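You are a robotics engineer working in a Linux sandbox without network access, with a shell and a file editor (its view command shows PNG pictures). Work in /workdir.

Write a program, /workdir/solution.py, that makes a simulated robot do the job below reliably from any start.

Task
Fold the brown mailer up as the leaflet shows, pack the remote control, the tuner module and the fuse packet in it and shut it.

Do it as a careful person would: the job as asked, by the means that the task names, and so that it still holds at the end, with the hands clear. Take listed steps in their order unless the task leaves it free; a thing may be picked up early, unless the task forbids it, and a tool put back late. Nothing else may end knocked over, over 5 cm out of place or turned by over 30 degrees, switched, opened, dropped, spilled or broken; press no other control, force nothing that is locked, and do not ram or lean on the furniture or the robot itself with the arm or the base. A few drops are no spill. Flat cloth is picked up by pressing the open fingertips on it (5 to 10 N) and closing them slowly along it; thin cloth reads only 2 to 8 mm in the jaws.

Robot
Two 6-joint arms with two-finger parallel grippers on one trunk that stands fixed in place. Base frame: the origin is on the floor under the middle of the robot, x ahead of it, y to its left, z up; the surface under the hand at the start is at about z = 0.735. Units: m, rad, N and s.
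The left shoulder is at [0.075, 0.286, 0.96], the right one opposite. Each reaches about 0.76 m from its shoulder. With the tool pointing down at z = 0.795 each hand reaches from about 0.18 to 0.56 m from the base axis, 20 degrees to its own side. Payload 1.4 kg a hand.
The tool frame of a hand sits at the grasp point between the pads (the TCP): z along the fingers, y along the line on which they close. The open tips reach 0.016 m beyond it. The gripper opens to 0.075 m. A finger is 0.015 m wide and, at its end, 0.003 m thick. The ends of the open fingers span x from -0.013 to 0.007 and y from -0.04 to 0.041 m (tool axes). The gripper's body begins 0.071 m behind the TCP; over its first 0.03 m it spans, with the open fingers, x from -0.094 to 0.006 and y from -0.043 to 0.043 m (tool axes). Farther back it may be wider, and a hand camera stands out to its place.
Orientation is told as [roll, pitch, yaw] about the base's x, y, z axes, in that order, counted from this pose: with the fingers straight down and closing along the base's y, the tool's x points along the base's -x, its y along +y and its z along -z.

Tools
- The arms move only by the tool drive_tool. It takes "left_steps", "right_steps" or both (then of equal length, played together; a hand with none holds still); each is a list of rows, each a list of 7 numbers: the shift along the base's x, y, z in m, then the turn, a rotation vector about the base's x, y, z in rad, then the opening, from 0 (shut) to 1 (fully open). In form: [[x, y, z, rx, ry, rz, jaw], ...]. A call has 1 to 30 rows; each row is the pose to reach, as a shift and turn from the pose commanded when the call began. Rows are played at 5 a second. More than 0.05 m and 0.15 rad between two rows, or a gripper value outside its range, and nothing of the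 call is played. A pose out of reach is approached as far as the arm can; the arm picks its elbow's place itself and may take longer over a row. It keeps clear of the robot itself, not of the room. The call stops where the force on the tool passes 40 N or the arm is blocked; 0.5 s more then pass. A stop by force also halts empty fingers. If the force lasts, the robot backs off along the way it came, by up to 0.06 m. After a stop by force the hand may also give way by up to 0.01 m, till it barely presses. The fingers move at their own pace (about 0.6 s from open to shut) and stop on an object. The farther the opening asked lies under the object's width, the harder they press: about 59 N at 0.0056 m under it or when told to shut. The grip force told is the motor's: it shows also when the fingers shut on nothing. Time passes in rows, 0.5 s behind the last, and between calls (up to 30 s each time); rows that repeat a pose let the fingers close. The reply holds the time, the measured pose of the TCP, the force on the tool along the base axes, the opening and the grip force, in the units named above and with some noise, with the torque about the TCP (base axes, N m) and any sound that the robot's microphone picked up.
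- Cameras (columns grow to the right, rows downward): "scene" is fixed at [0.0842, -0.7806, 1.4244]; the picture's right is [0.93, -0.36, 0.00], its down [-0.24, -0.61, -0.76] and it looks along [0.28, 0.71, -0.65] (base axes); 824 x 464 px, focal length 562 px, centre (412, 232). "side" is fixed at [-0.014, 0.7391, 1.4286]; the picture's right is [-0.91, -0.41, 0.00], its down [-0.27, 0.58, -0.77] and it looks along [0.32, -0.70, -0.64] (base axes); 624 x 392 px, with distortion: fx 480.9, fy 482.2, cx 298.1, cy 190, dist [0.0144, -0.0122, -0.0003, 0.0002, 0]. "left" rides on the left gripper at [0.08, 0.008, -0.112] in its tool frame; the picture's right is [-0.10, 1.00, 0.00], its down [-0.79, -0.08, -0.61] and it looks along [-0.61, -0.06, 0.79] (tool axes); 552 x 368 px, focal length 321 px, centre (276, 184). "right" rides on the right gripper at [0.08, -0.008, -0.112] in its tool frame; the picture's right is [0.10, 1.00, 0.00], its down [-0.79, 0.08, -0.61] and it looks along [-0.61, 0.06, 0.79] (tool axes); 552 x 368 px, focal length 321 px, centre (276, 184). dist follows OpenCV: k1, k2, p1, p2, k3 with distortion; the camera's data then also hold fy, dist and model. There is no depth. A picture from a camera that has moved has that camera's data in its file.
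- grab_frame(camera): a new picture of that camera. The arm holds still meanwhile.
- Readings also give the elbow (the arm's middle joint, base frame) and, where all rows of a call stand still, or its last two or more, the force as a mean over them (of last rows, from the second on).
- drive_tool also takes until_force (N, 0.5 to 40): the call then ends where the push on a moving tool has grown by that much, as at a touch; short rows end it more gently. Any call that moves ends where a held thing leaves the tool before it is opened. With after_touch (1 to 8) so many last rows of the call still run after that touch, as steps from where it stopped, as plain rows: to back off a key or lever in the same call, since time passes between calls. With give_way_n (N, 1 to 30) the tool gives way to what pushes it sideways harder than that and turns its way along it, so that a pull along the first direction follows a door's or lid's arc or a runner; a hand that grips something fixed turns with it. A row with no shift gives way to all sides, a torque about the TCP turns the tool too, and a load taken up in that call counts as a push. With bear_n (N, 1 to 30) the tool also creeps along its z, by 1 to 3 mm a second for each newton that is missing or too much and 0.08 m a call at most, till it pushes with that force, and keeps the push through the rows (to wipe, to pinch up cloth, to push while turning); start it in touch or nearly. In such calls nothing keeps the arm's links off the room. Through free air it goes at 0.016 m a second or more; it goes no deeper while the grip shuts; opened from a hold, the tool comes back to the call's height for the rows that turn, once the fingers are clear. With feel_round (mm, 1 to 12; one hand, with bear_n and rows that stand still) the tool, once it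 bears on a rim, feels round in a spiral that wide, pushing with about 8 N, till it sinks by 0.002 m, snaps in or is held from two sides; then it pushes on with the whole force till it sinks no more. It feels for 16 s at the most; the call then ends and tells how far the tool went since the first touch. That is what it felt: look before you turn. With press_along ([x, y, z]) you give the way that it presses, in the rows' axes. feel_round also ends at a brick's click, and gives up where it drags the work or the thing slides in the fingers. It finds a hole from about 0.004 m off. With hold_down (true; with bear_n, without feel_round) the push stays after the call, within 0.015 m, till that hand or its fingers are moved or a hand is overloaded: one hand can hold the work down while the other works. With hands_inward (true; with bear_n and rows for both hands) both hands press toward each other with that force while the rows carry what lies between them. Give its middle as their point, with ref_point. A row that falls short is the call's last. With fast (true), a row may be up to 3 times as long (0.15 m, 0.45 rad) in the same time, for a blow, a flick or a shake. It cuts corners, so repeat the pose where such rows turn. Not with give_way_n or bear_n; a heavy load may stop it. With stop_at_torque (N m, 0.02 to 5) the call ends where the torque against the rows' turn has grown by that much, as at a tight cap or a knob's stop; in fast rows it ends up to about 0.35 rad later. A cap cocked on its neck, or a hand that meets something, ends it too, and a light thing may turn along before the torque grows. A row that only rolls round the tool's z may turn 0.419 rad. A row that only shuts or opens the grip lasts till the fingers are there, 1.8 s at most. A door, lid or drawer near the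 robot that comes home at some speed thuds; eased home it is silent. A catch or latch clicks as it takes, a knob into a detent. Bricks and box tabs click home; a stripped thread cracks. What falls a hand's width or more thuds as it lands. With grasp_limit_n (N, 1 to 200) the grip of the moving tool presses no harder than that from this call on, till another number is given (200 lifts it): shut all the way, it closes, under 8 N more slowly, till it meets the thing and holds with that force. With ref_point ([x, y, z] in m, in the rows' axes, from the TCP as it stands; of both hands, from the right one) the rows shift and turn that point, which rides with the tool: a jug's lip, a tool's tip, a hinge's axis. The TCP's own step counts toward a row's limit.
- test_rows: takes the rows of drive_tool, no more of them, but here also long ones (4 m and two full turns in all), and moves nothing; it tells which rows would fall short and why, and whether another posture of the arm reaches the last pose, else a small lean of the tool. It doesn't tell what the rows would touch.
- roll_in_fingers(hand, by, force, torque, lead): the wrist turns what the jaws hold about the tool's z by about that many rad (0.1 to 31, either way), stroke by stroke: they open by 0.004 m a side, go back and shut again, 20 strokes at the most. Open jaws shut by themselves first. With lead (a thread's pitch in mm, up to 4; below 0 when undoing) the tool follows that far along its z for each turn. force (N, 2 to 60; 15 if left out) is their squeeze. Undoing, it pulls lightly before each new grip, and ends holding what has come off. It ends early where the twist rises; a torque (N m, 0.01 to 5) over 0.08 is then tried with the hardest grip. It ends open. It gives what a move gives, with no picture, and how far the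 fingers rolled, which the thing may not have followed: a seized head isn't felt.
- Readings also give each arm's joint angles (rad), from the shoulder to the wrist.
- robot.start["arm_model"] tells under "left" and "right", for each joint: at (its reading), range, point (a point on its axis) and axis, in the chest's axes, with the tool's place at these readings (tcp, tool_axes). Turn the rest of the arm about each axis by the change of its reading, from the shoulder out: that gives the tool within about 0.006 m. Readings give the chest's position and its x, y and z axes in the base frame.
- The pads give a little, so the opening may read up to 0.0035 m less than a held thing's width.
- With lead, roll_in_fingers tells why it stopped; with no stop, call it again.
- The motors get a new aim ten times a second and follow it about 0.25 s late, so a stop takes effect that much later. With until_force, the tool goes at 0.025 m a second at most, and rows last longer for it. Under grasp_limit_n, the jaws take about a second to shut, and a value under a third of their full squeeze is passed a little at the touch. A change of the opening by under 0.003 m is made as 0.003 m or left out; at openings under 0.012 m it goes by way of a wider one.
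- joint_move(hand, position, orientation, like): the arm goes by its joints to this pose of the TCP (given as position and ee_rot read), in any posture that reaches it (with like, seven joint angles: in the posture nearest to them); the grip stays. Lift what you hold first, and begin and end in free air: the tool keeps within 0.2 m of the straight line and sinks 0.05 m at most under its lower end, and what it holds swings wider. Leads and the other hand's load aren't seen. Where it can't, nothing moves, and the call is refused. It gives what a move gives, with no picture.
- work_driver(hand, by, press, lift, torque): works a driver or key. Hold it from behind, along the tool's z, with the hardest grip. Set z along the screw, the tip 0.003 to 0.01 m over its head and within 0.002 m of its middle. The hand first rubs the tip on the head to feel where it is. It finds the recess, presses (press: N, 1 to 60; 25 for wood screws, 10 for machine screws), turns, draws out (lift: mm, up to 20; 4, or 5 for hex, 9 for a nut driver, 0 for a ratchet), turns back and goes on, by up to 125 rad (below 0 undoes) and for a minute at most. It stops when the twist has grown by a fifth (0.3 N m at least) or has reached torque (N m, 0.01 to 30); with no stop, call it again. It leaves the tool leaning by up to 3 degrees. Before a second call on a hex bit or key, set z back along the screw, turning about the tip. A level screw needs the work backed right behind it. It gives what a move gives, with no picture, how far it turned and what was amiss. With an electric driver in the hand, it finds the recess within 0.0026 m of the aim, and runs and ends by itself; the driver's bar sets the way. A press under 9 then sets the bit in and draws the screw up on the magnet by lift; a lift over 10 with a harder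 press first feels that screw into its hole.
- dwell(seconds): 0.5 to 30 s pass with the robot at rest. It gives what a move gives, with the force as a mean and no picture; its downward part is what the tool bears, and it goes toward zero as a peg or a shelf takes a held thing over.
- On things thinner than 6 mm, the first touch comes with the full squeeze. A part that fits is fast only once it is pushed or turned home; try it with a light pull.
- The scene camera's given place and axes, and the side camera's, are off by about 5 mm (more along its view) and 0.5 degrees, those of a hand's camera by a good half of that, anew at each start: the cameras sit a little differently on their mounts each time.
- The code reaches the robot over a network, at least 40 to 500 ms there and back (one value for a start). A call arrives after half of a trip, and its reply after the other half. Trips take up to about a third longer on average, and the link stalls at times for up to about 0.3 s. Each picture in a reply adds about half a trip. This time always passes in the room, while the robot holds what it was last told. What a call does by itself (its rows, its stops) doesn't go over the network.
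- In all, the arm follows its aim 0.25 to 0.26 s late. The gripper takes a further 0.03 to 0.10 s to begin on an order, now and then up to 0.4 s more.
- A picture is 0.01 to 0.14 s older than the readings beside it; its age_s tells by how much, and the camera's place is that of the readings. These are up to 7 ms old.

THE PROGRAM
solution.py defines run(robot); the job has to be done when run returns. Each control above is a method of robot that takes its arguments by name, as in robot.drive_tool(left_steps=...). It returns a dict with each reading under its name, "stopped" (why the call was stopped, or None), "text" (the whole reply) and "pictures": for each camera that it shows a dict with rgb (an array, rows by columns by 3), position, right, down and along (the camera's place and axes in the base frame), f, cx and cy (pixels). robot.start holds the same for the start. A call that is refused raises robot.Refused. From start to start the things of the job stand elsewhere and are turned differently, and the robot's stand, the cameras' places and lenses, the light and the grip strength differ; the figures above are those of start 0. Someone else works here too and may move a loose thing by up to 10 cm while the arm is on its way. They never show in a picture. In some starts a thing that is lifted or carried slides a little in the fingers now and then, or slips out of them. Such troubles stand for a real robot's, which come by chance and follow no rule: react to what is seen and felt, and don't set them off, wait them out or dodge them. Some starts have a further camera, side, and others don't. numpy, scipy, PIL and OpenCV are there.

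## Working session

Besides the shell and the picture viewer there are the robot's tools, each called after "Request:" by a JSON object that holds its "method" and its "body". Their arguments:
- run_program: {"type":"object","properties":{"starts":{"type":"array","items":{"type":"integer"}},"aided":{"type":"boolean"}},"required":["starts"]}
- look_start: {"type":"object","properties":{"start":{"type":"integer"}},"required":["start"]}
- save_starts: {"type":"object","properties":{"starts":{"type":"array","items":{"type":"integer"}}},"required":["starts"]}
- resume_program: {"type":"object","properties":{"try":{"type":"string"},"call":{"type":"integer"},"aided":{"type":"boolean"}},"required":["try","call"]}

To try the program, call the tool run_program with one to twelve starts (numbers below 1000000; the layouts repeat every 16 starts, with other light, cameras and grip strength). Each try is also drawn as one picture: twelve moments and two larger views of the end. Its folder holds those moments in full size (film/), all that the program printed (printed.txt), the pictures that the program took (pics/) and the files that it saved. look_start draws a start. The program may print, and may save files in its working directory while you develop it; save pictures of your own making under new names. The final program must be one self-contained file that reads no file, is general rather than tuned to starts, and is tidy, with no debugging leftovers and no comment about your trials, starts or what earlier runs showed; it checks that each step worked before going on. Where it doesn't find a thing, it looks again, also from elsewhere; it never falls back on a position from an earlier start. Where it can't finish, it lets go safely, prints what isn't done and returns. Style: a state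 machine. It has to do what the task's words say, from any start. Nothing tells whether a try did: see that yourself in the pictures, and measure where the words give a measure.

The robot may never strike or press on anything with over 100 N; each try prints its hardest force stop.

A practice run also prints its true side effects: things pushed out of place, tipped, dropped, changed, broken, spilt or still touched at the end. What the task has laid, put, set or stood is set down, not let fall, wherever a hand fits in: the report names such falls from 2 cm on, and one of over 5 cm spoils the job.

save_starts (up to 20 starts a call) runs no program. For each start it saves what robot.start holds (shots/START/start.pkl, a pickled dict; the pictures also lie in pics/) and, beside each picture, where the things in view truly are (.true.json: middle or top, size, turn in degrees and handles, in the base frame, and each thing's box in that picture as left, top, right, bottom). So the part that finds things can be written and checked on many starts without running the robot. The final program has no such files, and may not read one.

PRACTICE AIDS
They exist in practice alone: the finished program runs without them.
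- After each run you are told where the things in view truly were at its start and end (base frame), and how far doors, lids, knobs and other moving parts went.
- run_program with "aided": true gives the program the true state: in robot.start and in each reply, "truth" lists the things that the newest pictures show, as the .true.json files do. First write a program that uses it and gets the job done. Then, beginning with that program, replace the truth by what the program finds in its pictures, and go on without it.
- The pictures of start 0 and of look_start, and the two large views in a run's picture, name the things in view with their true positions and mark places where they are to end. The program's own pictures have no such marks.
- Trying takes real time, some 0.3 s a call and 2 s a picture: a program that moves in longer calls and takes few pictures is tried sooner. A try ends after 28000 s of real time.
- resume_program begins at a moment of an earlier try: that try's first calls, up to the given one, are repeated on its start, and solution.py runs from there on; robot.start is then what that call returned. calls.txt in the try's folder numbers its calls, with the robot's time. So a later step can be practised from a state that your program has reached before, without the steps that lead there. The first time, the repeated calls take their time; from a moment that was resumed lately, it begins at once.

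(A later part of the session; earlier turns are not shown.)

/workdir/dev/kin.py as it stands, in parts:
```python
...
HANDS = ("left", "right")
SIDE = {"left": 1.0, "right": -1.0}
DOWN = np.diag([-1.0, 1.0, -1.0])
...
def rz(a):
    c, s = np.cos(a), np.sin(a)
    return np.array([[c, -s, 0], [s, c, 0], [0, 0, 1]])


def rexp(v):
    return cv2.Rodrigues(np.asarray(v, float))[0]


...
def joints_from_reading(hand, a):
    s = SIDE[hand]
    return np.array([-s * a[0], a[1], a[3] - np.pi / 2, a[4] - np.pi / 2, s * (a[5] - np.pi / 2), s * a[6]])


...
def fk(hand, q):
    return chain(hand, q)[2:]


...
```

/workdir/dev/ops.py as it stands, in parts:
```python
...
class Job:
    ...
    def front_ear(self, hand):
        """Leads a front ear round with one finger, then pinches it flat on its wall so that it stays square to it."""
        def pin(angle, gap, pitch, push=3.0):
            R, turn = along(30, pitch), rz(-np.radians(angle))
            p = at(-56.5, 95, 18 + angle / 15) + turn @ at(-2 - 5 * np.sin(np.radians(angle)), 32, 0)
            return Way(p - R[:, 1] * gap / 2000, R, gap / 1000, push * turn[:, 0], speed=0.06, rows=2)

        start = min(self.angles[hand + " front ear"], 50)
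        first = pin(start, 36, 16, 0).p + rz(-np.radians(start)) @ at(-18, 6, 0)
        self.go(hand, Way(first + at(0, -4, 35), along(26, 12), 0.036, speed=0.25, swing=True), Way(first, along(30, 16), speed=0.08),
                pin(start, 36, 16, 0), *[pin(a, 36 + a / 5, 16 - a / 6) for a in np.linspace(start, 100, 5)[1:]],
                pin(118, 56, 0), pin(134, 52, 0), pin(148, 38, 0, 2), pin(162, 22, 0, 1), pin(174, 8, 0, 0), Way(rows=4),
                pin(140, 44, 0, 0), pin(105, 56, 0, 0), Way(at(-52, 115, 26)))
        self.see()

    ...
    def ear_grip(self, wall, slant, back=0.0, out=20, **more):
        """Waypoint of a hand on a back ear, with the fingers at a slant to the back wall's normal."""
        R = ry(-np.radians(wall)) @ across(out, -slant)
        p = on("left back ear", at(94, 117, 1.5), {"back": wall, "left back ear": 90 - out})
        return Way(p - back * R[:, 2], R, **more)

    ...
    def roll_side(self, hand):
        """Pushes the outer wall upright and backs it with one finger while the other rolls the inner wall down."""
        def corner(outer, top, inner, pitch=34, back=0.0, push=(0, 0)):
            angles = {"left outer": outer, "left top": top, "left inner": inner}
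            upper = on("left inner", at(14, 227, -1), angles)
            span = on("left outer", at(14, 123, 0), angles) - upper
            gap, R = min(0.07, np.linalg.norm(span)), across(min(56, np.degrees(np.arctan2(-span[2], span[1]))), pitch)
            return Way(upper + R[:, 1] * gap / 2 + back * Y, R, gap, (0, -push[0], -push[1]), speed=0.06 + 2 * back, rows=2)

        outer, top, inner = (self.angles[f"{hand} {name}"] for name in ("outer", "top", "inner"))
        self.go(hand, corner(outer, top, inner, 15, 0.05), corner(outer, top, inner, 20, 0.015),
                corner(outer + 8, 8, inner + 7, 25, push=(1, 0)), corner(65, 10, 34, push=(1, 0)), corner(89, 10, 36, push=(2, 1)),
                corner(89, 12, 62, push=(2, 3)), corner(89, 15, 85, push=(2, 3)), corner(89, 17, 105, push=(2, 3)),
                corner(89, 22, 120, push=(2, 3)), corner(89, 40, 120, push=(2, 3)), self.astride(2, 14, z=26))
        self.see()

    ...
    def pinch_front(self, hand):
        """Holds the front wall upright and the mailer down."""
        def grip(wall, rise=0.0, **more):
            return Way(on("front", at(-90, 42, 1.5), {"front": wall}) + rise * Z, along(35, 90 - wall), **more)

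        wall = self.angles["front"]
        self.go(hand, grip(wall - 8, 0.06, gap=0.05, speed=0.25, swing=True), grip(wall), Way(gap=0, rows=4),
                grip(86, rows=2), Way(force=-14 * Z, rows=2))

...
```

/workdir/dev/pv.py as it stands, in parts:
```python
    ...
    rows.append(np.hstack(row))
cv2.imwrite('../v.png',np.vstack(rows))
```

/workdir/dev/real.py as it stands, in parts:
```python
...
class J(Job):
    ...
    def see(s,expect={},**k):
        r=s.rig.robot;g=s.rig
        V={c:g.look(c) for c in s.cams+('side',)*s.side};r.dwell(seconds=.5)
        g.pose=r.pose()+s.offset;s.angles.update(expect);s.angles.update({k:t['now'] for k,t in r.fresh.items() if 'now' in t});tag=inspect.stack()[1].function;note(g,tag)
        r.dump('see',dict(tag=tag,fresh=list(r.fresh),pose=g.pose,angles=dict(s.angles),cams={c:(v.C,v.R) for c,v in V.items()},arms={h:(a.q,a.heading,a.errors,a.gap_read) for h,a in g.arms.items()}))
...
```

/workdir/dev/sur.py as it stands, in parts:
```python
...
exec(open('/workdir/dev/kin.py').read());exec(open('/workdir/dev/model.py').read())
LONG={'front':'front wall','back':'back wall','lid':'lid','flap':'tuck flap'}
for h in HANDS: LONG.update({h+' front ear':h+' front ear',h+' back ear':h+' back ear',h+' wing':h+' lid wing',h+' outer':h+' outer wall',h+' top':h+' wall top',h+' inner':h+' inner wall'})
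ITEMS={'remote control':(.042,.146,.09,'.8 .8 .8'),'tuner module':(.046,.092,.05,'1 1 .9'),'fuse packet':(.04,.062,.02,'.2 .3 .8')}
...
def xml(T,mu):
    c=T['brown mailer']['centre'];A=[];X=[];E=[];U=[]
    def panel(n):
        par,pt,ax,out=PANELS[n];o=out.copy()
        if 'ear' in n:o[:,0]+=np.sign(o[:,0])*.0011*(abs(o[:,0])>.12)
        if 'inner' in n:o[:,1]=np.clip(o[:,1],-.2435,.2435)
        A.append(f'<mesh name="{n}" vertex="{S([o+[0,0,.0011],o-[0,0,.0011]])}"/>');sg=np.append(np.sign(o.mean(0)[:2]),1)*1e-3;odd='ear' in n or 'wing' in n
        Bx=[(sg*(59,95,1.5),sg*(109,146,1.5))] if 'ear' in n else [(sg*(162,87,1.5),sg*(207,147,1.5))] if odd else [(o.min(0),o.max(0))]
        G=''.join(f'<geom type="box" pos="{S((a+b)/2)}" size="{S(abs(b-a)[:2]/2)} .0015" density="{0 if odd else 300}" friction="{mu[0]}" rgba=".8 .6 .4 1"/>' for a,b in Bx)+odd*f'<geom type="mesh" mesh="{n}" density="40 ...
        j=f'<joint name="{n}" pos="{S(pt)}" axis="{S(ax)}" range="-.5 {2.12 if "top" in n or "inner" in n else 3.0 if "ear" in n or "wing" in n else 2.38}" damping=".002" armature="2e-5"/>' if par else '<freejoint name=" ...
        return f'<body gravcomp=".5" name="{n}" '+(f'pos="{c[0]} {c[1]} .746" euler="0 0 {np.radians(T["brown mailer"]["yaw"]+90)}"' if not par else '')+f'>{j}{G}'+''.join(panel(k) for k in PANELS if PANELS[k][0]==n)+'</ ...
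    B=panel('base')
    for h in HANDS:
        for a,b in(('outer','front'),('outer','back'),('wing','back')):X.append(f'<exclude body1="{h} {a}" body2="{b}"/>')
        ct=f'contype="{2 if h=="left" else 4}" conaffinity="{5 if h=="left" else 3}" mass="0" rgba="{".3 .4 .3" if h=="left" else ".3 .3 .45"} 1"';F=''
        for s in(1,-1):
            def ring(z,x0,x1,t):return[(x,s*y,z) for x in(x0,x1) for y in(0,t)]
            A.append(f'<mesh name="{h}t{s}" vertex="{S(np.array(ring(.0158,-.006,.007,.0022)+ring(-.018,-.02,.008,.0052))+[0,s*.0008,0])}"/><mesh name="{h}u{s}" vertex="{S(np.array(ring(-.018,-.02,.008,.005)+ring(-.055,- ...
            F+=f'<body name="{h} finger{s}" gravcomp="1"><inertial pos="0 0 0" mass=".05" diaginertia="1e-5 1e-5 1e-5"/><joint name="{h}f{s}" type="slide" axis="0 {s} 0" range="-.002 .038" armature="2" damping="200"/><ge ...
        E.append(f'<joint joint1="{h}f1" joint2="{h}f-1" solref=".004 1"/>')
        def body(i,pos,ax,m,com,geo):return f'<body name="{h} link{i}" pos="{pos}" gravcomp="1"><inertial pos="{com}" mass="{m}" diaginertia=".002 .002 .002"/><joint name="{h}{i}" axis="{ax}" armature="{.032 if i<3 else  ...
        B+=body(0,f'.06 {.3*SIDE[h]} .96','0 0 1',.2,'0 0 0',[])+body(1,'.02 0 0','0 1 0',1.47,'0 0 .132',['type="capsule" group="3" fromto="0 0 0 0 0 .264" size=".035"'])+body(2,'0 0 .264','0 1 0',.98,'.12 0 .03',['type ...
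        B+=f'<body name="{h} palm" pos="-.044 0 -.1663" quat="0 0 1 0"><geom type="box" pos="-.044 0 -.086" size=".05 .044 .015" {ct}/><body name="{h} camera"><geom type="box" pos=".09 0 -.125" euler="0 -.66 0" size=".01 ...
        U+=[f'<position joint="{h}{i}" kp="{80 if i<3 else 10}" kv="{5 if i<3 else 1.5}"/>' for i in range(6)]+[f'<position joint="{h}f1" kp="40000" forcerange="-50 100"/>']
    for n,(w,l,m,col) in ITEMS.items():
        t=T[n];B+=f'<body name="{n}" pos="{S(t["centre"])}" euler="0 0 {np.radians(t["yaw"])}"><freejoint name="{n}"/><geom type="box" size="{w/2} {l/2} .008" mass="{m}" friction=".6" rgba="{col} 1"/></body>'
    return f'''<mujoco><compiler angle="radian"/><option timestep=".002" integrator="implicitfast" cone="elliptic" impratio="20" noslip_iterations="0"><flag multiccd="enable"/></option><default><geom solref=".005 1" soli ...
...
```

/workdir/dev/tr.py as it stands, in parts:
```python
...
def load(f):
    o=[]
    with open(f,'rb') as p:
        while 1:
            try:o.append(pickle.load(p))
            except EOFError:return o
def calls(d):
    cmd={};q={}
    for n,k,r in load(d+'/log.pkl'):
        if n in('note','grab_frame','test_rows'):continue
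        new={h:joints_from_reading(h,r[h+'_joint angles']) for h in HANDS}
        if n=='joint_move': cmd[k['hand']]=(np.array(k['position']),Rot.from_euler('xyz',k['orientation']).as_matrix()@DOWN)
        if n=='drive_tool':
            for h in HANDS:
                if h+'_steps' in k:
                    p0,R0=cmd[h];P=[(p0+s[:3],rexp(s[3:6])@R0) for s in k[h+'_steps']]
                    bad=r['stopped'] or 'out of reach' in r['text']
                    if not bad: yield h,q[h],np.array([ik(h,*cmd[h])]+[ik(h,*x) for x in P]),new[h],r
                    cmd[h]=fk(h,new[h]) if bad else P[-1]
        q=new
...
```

View /workdir/v1.png

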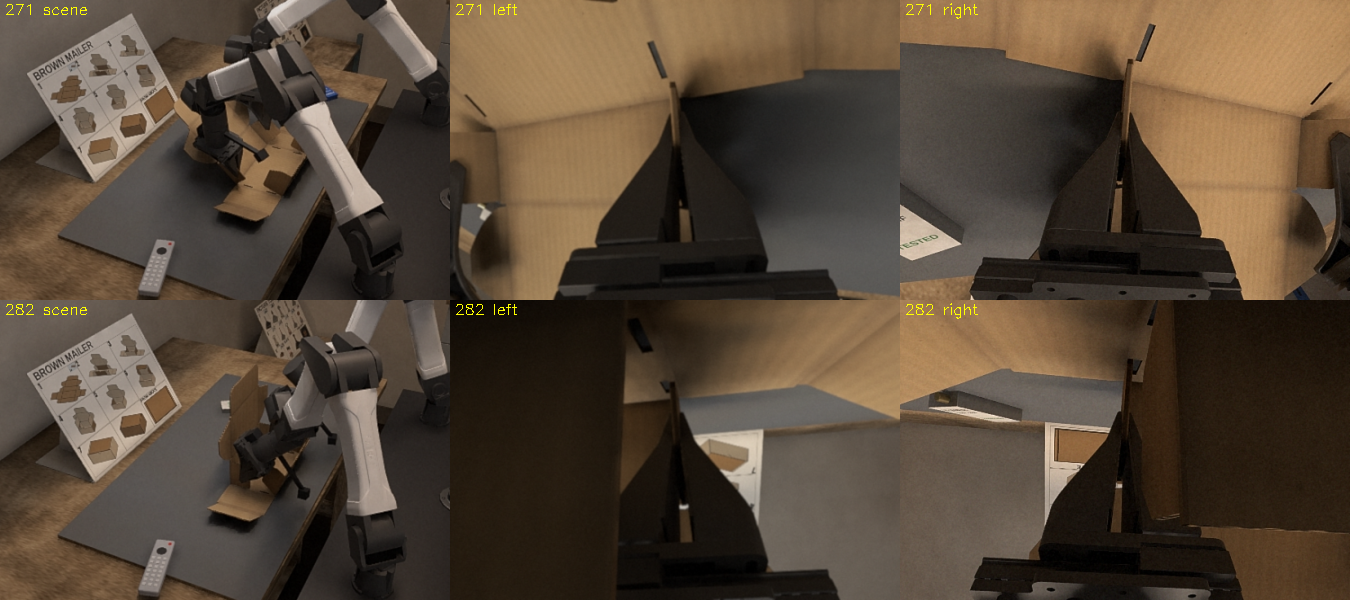

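View /workdir/v.png

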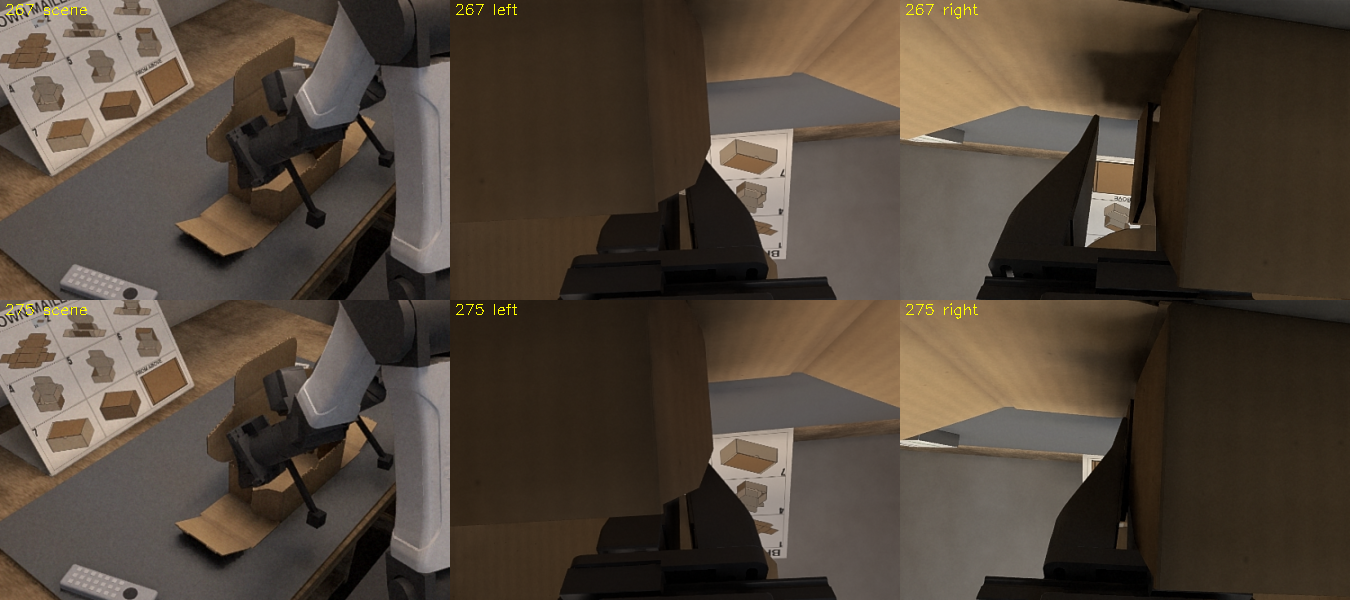

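```bash
cd /workdir/dev; python3 - <<'EOF'
from tr import *
import glob
o=[]
for d in glob.glob('../runs/03[01]*'):
  cmd={};pq=None
  for n,k,r in load(d+'/log.pkl'):
    if n=='joint_move':cmd[k['hand']]=(np.array(k['position']),Rot.from_euler('xyz',k['orientation']).as_matrix()@DOWN)
    if n=='drive_tool':
      q={h:joints_from_reading(h,r[h+'_joint angles']) for h in HANDS};s=r['stopped'] or ''
      i=int(re.search(r'row (\d+)',s+' row 1')[1])-1 if s else -1
      for h in HANDS:
        if h+'_steps' in k:
            x=k[h+'_steps'][min(i,len(k[h+'_steps'])-1)];c0=cmd[h][0];cmd[h]=(cmd[h][0]+x[:3],rexp(x[3:6])@cmd[h][1]);N=np.linalg.norm
            dp=N(cmd[h][0]-fk(h,q[h])[0])*1e3
            if pq and dp>60 and (not s or 'block' in s):o.append((round(N(fk(h,q[h])[0]-fk(h,pq[h])[0])*1e3),round(N(x[:3])*1e3),round(dp),round(N(r[h+'_contact_force'])),len(k[h+'_steps']),'BLOCK'*(h+' hand' in s)))
      if s:cmd={h:fk(h,q[h]) for h in HANDS}
      pq=q
print('moved cmdchange dp F rows');print(*[x for x in sorted(o) if x[0]<30],sep=' ')
EOF
```

```text
moved cmdchange dp F rows
(0, 73, 73, 1, 3, 'BLOCK') (0, 73, 73, 2, 3, 'BLOCK') (0, 84, 84, 7, 3, '') (0, 85, 86, 2, 3, '') (1, 84, 84, 6, 3, '') (1, 124, 124, 4, 3, 'BLOCK') (1, 124, 124, 5, 3, 'BLOCK') (2, 18, 62, 16, 3, '') (2, 85, 85, 3, 3, '') (4, 16, 63, 22, 3, '') (4, 64, 60, 24, 2, '') (4, 67, 63, 15, 11, '') (4, 76, 72, 14, 11, '') (5, 68, 64, 13, 11, '') (5, 73, 108, 22, 8, '') (5, 81, 117, 21, 8, '') (6, 82, 116, 16, 8, '') (6, 118, 113, 24, 23, '') (7, 82, 76, 25, 17, '') (7, 116, 109, 23, 4, '') (7, 123, 117, 25, 3, '') (9, 87, 124, 6, 8, 'BLOCK') (9, 117, 109, 19, 3, '') (9, 118, 110, 16, 3, '') (9, 122, 114, 20, 3, '') (9, 123, 114, 25, 3, '') (12, 86, 112, 14, 8, '') (13, 107, 88, 12, 5, '') (14, 84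, 86, 12, 5, '') (14, 86, 83, 9, 5, '') (14, 91, 84, 8, 5, '') (16, 85, 81, 9, 5, '') (16, 90, 81, 12, 5, '') (18, 82, 81, 13, 5, '') (18, 86, 82, 10, 6, '') (19, 65, 73, 35, 9, '') (19, 74, 88, 38, 9, '') (19, 80, 82, 26, 9, '') (19, 82, 73, 1, 5, 'BLOCK') (20, 89, 78, 8, 6, '') (20, 93, 84, 5, 5, '')
```

```bash
cd /workdir/dev; python3 - <<'EOF'
from tr import *
np.set_printoptions(precision=2)
for d,t0,t1 in(('18',272,285),('31',262,278),('26',272,281),('30',234,239)):
  for n,k,r in load('../runs/031_start'+d+'/log.pkl'):
    if n=='drive_tool' and t0<r['t']<t1:
      print(d,round(r['t']),(r['stopped'] or '')[11:40],*[(h[0],r[h+'_contact_force'],r[h+'_moment'],round(r[h+'_finger_gap']*1e3,1),np.round((lambda p,R:p+R@[.092,0,-.128])(*fk(h,joints_from_reading(h,r[h+'_joint angles'])))*1e3),np.round(k[h+'_steps'][-1][:6],2)) for h in HANDS if h+'_steps' in k])
      if r['stopped'] and d=='31' and r['t']<272.5:print([l for l in r['text'].split('\n') if not l.startswith(('left_','right_','chest'))])
EOF
grep -l blocked ../runs/0*/log.txt
```

```text
18 275  ('l', [-0.5, -0.4, 0.2], [-0.11, -0.19, -0.04], 2.0, array([278., 104., 804.]), array([-0.03,  0.01, -0.01,  0.03, -0.83, -0.09])) ('r', [0.2, 0.0, 2.8], [0.17, 0.4, 0.05], 2.0, array([ 263., -240.,  811.]), array([-0.05, -0.  , -0.01, -0.01, -0.77, -0.  ]))
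18 277  ('l', [-2.7, 0.0, 1.3], [0.04, -0.21, -0.04], 2.0, array([303., 104., 807.]), array([ 0.02,  0.  , -0.01,  0.  ,  0.03,  0.03])) ('r', [-3.0, 0.1, 2.5], [0.15, 0.22, -0.01], 2.0, array([ 290., -241.,  814.]), array([ 0.04,  0.  ,  0.01,  0.03, -0.03,  0.02]))
18 279 row 5 (left hand): the arm wa ('l', [0.4, -0.5, -0.1], [-0.08, 0.11, -0.04], 2.0, array([278.,  44., 792.]), array([-0.06,  0.02, -0.04,  0.23,  0.12,  0.28])) ('r', [-3.3, 0.2, 3.7], [-0.07, -0.01, 0.02], 2.0, array([ 268., -182.,  805.]), array([-0.08, -0.01, -0.05, -0.15,  0.23, -0.32]))
18 281 row 3 (left hand): the arm wa ('l', [-0.6, -0.1, 0.2], [-0.08, 0.04, -0.04], 2.0, array([278.,  44., 792.]), array([-0.05,  0.04, -0.04,  0.16,  0.2 , -0.02])) ('r', [-4.9, 0.0, 5.0], [-0.04, 0.01, 0.04], 2.0, array([ 269., -181.,  805.]), array([-0.06, -0.03, -0.05, -0.12,  0.26, -0.03]))
18 282 row 3 (left hand): the arm wa ('l', [0.2, -1.4, -0.6], [-0.14, 0.05, -0.03], 2.0, array([278.,  44., 792.]), array([-0.05,  0.04, -0.04,  0.16,  0.2 , -0.02])) ('r', [-4.0, -0.6, 5.0], [-0.06, 0.01, 0.02], 2.0, array([ 269., -182.,  805.]), array([-0.06, -0.03, -0.05, -0.12,  0.26, -0.02]))
31 267  ('r', [-4.3, -3.1, 10.3], [0.22, 0.3, 0.05], 33.8, array([276., -75., 800.]), array([ 0.03,  0.01,  0.  ,  0.06, -0.1 , -0.04]))
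31 272 row 8 (right hand): the arm w ('r', [-1.4, -0.3, 5.6], [0.16, 0.39, 0.13], 2.6, array([273., -66., 800.]), array([-0.07, -0.04, -0.03, -0.14,  0.22, -0.02]))
['t: 271.7', "right joints allow a turn about the tool's z of: [1.571, -2.618]", 'stops so far: 1', 'stopped in row 8 (right hand): the arm was blocked; the commanded pose is now the measured one']
31 273 row 3 (right hand): the arm w ('l', [-1.2, -0.8, 2.9], [0.03, 0.27, -0.04], 2.0, array([285., 157., 816.]), array([-0.07,  0.03, -0.05,  0.12,  0.26, -0.  ])) ('r', [-1.0, 0.0, 3.8], [0.06, 0.48, 0.12], 2.6, array([273., -66., 800.]), array([-0.09, -0.06, -0.06, -0.22,  0.32, -0.  ]))
31 275 row 3 (right hand): the arm w ('l', [-1.4, -0.6, 1.3], [0.07, 0.25, -0.02], 2.0, array([285., 157., 816.]), array([-0.06,  0.03, -0.05,  0.12,  0.26,  0.  ])) ('r', [-1.1, -0.1, 5.1], [0.06, 0.46, 0.13], 2.6, array([273., -66., 800.]), array([-0.09, -0.06, -0.06, -0.22,  0.32, -0.01]))
26 277  ('l', [-0.4, 0.1, 16.4], [-0.01, -0.04, 0.06], 2.1, array([262.,  64., 799.]), array([-0.06,  0.04, -0.04,  0.12,  0.25, -0.03]))
30 237  ('l', [-0.8, 1.7, 20.9], [-0.24, 0.33, -0.24], 2.6, array([261.,  38., 803.]), array([-0.06,  0.03, -0.04,  0.12,  0.23, -0.02]))
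../runs/031_start18/log.txt
../runs/031_start31/log.txt
```

```bash
cd /workdir/dev; python3 - <<'EOF'
from tr import *
np.set_printoptions(precision=0)
for d,t0,t1 in(('18',272,285),('31',260,278),('26',265,281),('30',228,239),('16',250,267)):
  t=0
  for n,k,r in load('../runs/031_start'+d+'/log.pkl'):
    if n=='dwell':t=r['t']
    if n=='note' and k=='see' and t0<t<t1:
      o=np.array([*r['pose'][:2],.746]);B=rz(r['pose'][2])
      for h in HANDS:
        q,hd,e,g=r['arms'][h];p,R=fk(h,q+e[:6]);p=p+e[6:9]
        print(d,round(t),h[0],'tip',B.T@(p+.015*R[:,2]-o)*1e3,'cam',B.T@(r['cams'][h][0]-o)*1e3,'pitch %.0f'%np.degrees(np.arctan2(R[0,2],-R[2,2])),end=' | ')
      print()
EOF
python3 -c "
import cv2
im=cv2.imread(sorted(__import__('glob').glob('/workdir/runs/031_start18/pics/*scene.png'))[-1]);cv2.imwrite('/workdir/v.png',cv2.resize(im[130:310,330:570],None,fx=4,fy=4,interpolation=cv2.INTER_CUBIC)*1.6)"
```

```text
18 272 l tip [ 60. 100.  33.] cam [-15. 154. 146.] pitch 1 | 18 272 r tip [  64. -103.   40.] cam [ -12. -164.  157.] pitch 2 | 
18 284 l tip [28. 92. 19.] cam [-115.  105.   45.] pitch 49 | 18 284 r tip [ 30. -95.  33.] cam [-118. -108.   58.] pitch 50 | 
31 262 l tip [26. 97. 33.] cam [-116.  111.   64.] pitch 46 | 31 262 r tip [ 27. -93.  31.] cam [-116. -110.   61.] pitch 47 | 
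31 269 l tip [27. 96. 33.] cam [-115.  106.   64.] pitch 46 | 31 269 r tip [  24. -103.   12.] cam [-119. -114.   48.] pitch 44 | 
31 277 l tip [29. 94. 35.] cam [-114.  100.   64.] pitch 46 | 31 277 r tip [ 24. -92.  14.] cam [-118. -107.   48.] pitch 44 | 
26 267 l tip [32. 94. 31.] cam [-117.  109.   51.] pitch 52 | 26 267 r tip [ 31. -93.  29.] cam [-111. -111.   49.] pitch 51 | 
26 274 l tip [20. 98. 15.] cam [-126.  104.   52.] pitch 45 | 26 274 r tip [ 32. -94.  29.] cam [-111. -111.   49.] pitch 51 | 
26 280 l tip [19. 97. 11.] cam [-126.  106.   52.] pitch 43 | 26 280 r tip [ 33. -93.  29.] cam [-110. -109.   49.] pitch 51 | 
30 229 l tip [34. 94. 37.] cam [-113.  113.   65.] pitch 47 | 30 229 r tip [ 32. -95.  38.] cam [-116. -107.   69.] pitch 47 | 
30 234 l tip [19. 99. 14.] cam [-128.  109.   48.] pitch 45 | 30 234 r tip [ 32. -94.  38.] cam [-116. -104.   69.] pitch 47 | 
30 238 l tip [14. 96. 11.] cam [-131.  107.   49.] pitch 43 | 30 238 r tip [ 33. -95.  38.] cam [-114. -107.   69.] pitch 47 | 
16 254 l tip [28. 94. 38.] cam [-116.  109.   70.] pitch 47 | 16 254 r tip [ 30. -94.  37.] cam [-119. -104.   65.] pitch 47 | 
16 261 l tip [ 28. 100.  15.] cam [-118.  102.   49.] pitch 46 | 16 261 r tip [ 31. -94.  37.] cam [-119. -102.   65.] pitch 47 | 
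16 266 l tip [21. 92.  9.] cam [-122.  103.   47.] pitch 44 | 16 266 r tip [ 30. -94.  37.] cam [-120. -100.   65.] pitch 47 | [ WARN:0@0.033] global loadsave.cpp:1063 imwrite_ Unsupported depth image for selected encoder is fallbacked to CV_8U.
```

View /workdir/v.png

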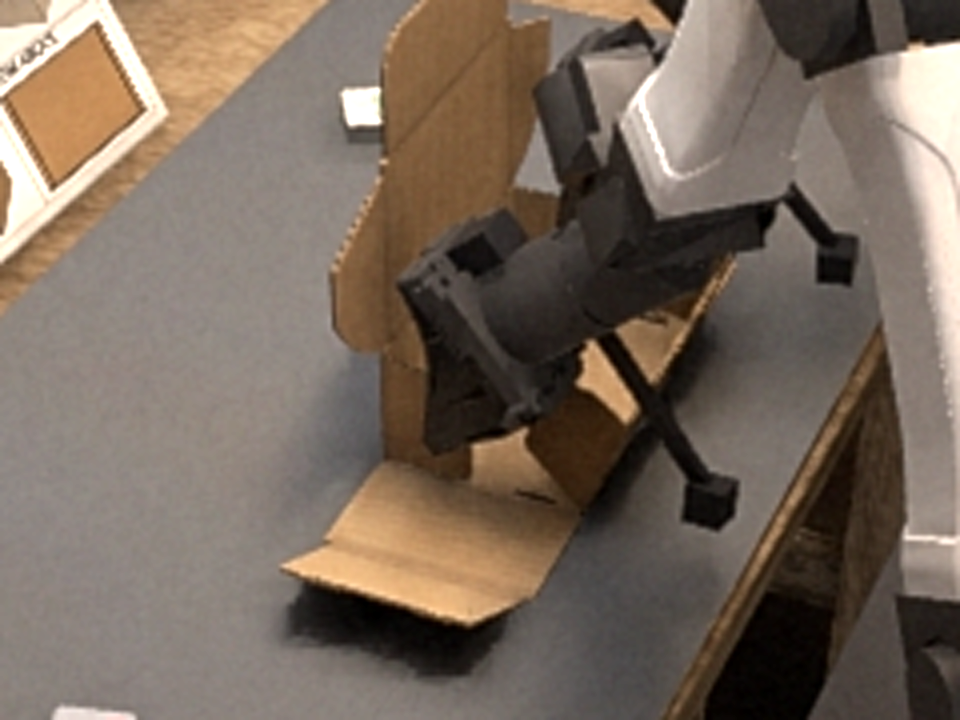

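```bash
cd /workdir/dev; cat > mv.py <<'EOF'
"""mv.py RUN:t ...: the pictures of the look nearest to these times, one row each."""
from tr import *
rows=[];C={}
for a in sys.argv[1:]:
    d,T=a.split(':');d=d.replace('s','_start');P=[];t=0
    for n,k,r in C.setdefault(d,load('../runs/'+d+'/log.pkl')):
        if n=='grab_frame':P.append((t,k['camera'],r['pictures'][k['camera']]['rgb']))
        elif n!='note':t=r.get('t') or t
    row=[]
    for cam in('scene','left','right'):
        t,c,im=min((p for p in P if p[1]==cam),key=lambda p:abs(p[0]+1.5-float(T)))
        im=cv2.resize(im[60:360,190:640] if cam=='scene' else im,(420,280),interpolation=cv2.INTER_AREA)[...,::-1];im=np.clip(im*(215/np.percentile(im,97)),0,255).astype(np.uint8).copy();cv2.putText(im,'%s %.0f %s'%(d[9:],t,c),(4,14),0,.5,(0,255,255),1);row.append(im)
    rows.append(np.hstack(row))
cv2.imwrite('../v.png',np.vstack(rows))
EOF
python3 mv.py 031s19:230 031s19:253 031s22:113 031s22:121; grep -A3 'pry_side' ../runs/031_start22/log.txt | tail -5 | cut -c1-150;  grep  'raise_back' ../runs/031_start19/log.txt | cut -c1-150
```

```text
--
100 pry_side l(1,1,-2)F(0,-0,2) r(-7,-1,-8)F(3,-1,19) (358,-48,0) -2 lt=5 li=22
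104 == front 73
114 front_wall l(8,-5,-4)F(-1,1,1) r(-6,-1,-8)F(3,1,18) (362,-47,0) -4 
121 front_wall l(7,-0,-3)F(0,1,1) r(-5,-1,-8)F(3,0,18) (366,-46,0) -6 lid=3
253 raise_back l(-6,2,-3)F(-3,-0,0) r(-6,-5,-3)F(-5,-2,1) (360,119,16) -9 lbe=72 back=18
272 raise_back l(-6,2,-4)F(-3,0,0) r(-8,-4,-3)F(-5,-2,1) (356,140,18) -13 rbe=5 lbe=74
282 raise_back l(-1,3,0)F(2,-0,12) r(-20,-27,-33)F(-1,-2,8) (385,158,0) -10 lbe=94 back=45
```

View /workdir/v.png

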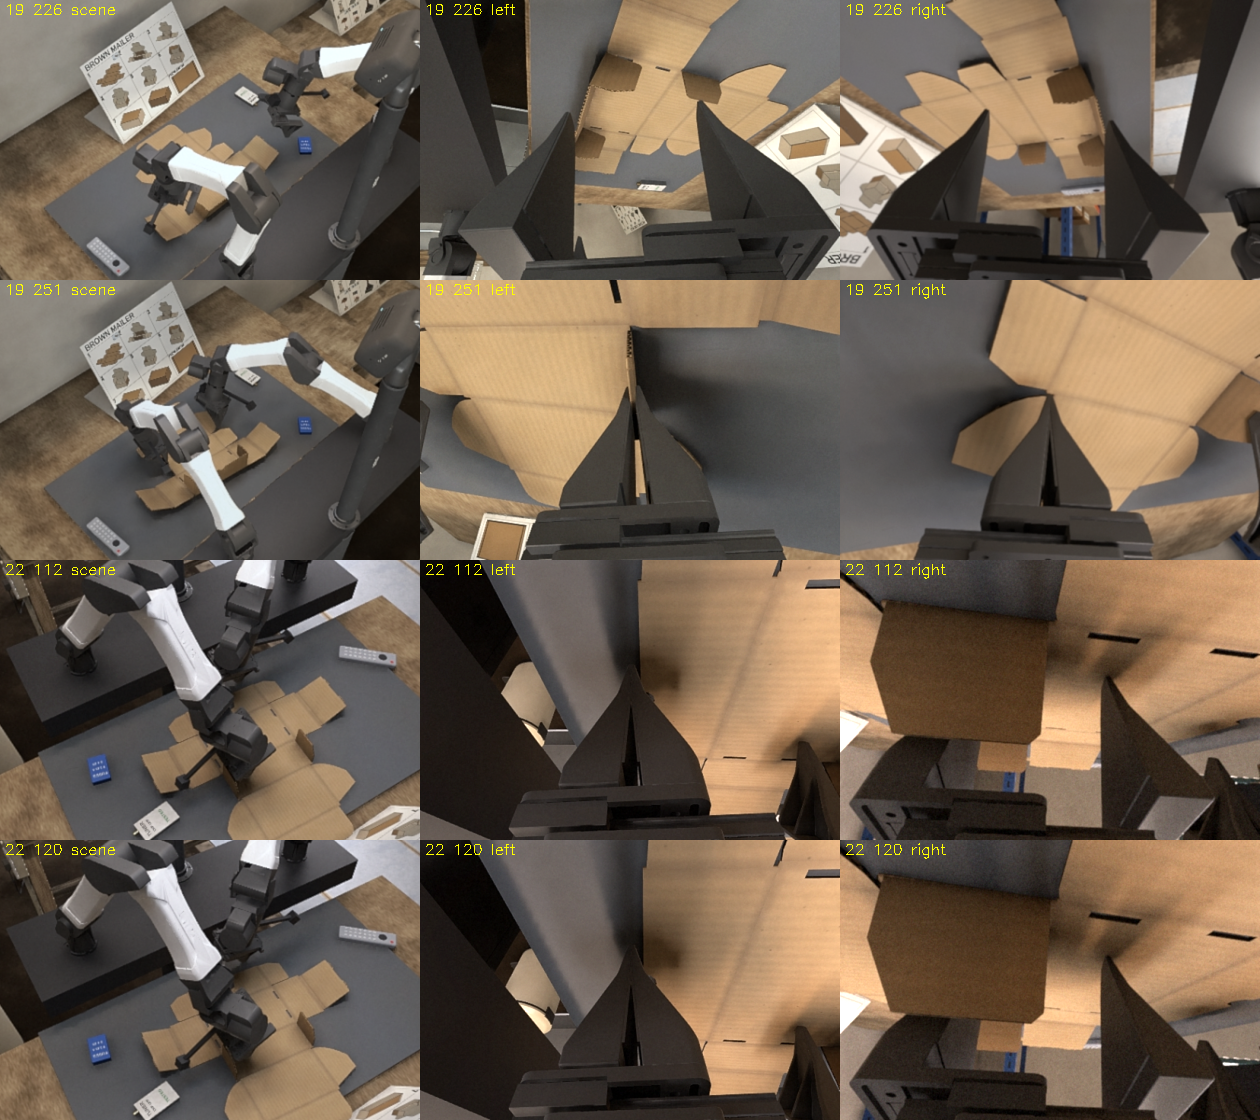

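```bash
cd /workdir/dev; cat > tips.py <<'EOF'
"""tips.py RUN t0 t1 [names]: calibrated fingertips in the box frame at each call."""
from tr import *
np.set_printoptions(precision=0)
S={'front':'front wall','back':'back wall','lid':'lid','flap':'tuck flap'}
for h in('left','right'):S.update({h[0]+k:h+' '+v for k,v in dict(fe='front ear',be='back ear',w='lid wing',o='outer wall',t='wall top',i='inner wall').items()})
a=sys.argv;see=None
for n,k,r in load('../runs/'+a[1].replace('s','_start')+'/log.pkl'):
    if n=='note' and k=='see':see=r
    if n=='drive_tool' and float(a[2])<=r['t']<=float(a[3]):
        o=np.array([*see['pose'][:2],.746]);B=rz(see['pose'][2]);T={t['name'].replace('brown mailer ',''):t for t in r['truth']};print('%.0f'%r['t'],end=' ')
        for h in HANDS:
          if h+'_steps' in k:
            e=see['arms'][h][2];p,R=fk(h,joints_from_reading(h,r[h+'_joint angles'])+e[:6]);p=B.T@(p+e[6:9]+.015*R[:,2]-o);R=B.T@R
            print(h[0],'(%.0f,%.0f,%.0f)'%tuple(p*1e3),'p%.0f o%.0f'%(np.degrees(np.arctan2(R[0,2],-R[2,2])),np.degrees(np.arctan2(-SIDE[h]*R[1,2],-R[2,2]))),'g%.0f'%(r[h+'_finger_gap']*1e3),'F%.0f,%.0f,%.0f'%tuple(r[h+'_contact_force']),end=' ')
        print(*['%s=%.0f'%(x,T[S[x]]['now']) for x in a[4:] if S[x] in T],'stop'*bool(r['stopped']))
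EOF
python3 tips.py 031s17 80 115 lbe back; python3 tips.py 031s19 70 95 rbe back;  python3 mv.py 031s17:105 031s17:118
```

```text
84 l (-64,208,183) p9 o19 g75 F1,-1,1 r (-63,-206,184) p9 o20 g75 F2,-0,1 lbe=0 
93 r (52,-49,-0) p-1 o33 g69 F0,1,21 lbe=0 back=-0 
100 l (83,138,25) p25 o-18 g0 F-1,7,1 lbe=25 back=-0 
102 l (85,160,34) p26 o-18 g0 F2,-3,-1 lbe=15 back=-0 
111 l (88,139,5) p26 o23 g0 F0,-0,0 lbe=15 back=-0 stop
112 l (88,137,3) p26 o23 g0 F0,-0,1 r (56,-51,4) p-0 o33 g69 F-1,-2,5 lbe=12 back=-0 stop
114 l (88,136,2) p26 o23 g0 F-1,0,1 r (56,-50,4) p-0 o33 g69 F-1,-3,7 lbe=12 back=-0 stop
75 r (82,-135,30) p21 o-18 g0 F-4,-8,2 rbe=32 back=-0 
78 r (86,-160,31) p21 o-18 g0 F3,2,-1 rbe=14 back=-0 
84 r (92,-141,4) p23 o24 g0 F1,-0,1 rbe=12 back=-0 stop
88 l (51,48,0) p-1 o32 g69 F-0,2,25 r (74,-150,76) p24 o38 g0 F2,1,-1 rbe=16 back=-0 
```

View /workdir/v.png

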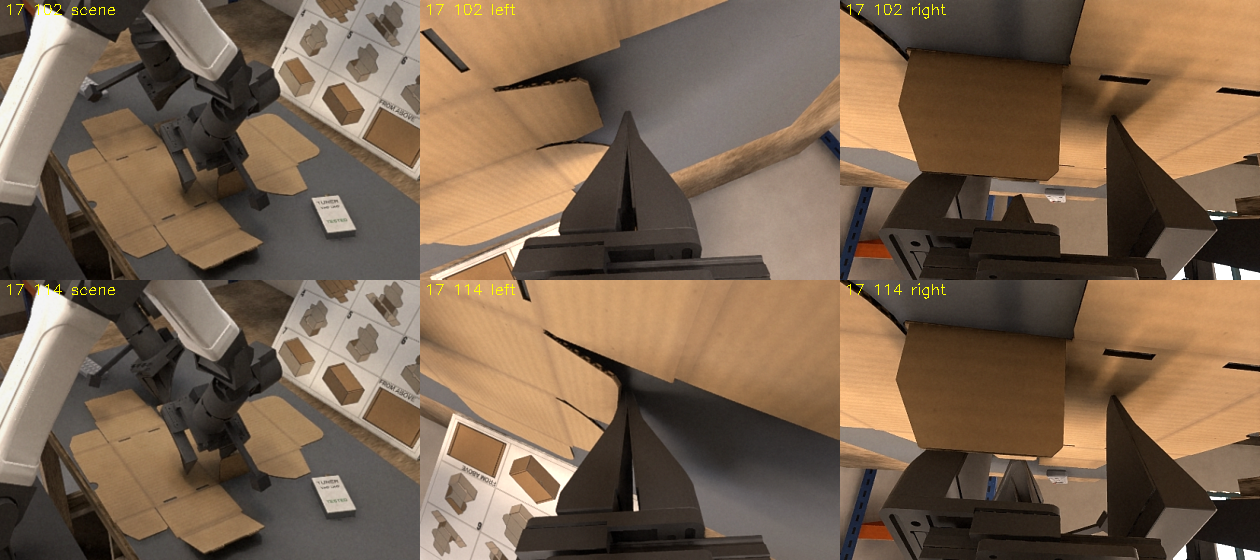

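```bash
cd /workdir/dev; python3 tips.py 031s30 475 496 lid flap back; python3 tips.py 031s26 540 568 lid flap back;  grep tuck ../runs/031_start{30,26}/log.txt | cut -c28-140; python3 mv.py 031s30:482 031s30:485 031s26:548 031s26:554
```

```text
480 r (10,-25,154) p-3 o31 g43 F0,0,6 lid=27 flap=108 back=91 
484 r (-35,-24,105) p23 o33 g43 F1,2,4 lid=62 flap=94 back=91 
487 r (-40,-21,81) p34 o37 g43 F-4,-2,8 lid=77 flap=87 back=91 
493 r (-56,-25,76) p1 o30 g60 F-0,-3,19 lid=87 flap=40 back=91 
544 r (21,-24,149) p-1 o31 g43 F2,2,4 lid=11 flap=124 back=91 
551 r (-17,-22,117) p28 o34 g43 F3,1,3 lid=44 flap=124 back=91 
556 r (-28,-22,86) p37 o37 g43 F-1,-1,6 lid=68 flap=122 
564 r (-53,-24,70) p1 o30 g60 F-0,-2,15 lid=91 flap=88 
:475 == tuck 301
:482 tuck l(-4,3,-1)F(1,0,1) r(-14,-4,-5)F(0,0,6) (400,-29,0) -1 lid=27 flap=108
:485 tuck l(-4,3,-1)F(2,0,1) r(-16,-3,-13)F(1,2,4) (402,-29,0) 0 lid=62 flap=94
:488 tuck l(-4,3,-2)F(2,0,0) r(-14,1,-9)F(-4,-2,8) (407,-29,0) 1 lid=77 flap=87
:495 tuck l(-5,3,-2)F(1,1,1) r(1,-4,1)F(-0,-3,19) (407,-29,0) 1 lid=87 flap=38
:501 tuck l(-6,3,-2)F(2,-1,-0) r(-1,-2,-2)F(2,0,1) (407,-29,0) 1 lid=53 flap=48
:539 == tuck 287
:548 tuck l(-4,2,-1)F(2,0,-0) r(-5,-5,-11)F(2,2,4) (404,-20,0) -2 lid=11 flap=124
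:554 tuck l(-4,2,-2)F(2,1,0) r(-0,-4,-3)F(3,1,3) (404,-20,0) -2 lid=44
:559 tuck l(-5,2,-2)F(2,-0,0) r(-3,-3,-6)F(-1,-1,6) (404,-20,0) -2 lt=88 li=92 lid=68
:567 tuck l(-5,2,-2)F(2,-0,0) r(1,-4,-5)F(-0,-2,15) (404,-20,0) -2 lid=92 flap=88
:576 tuck l(-6,2,-2)F(0,0,0) r(-2,-1,-4)F(1,0,1) (404,-20,0) -2 
```

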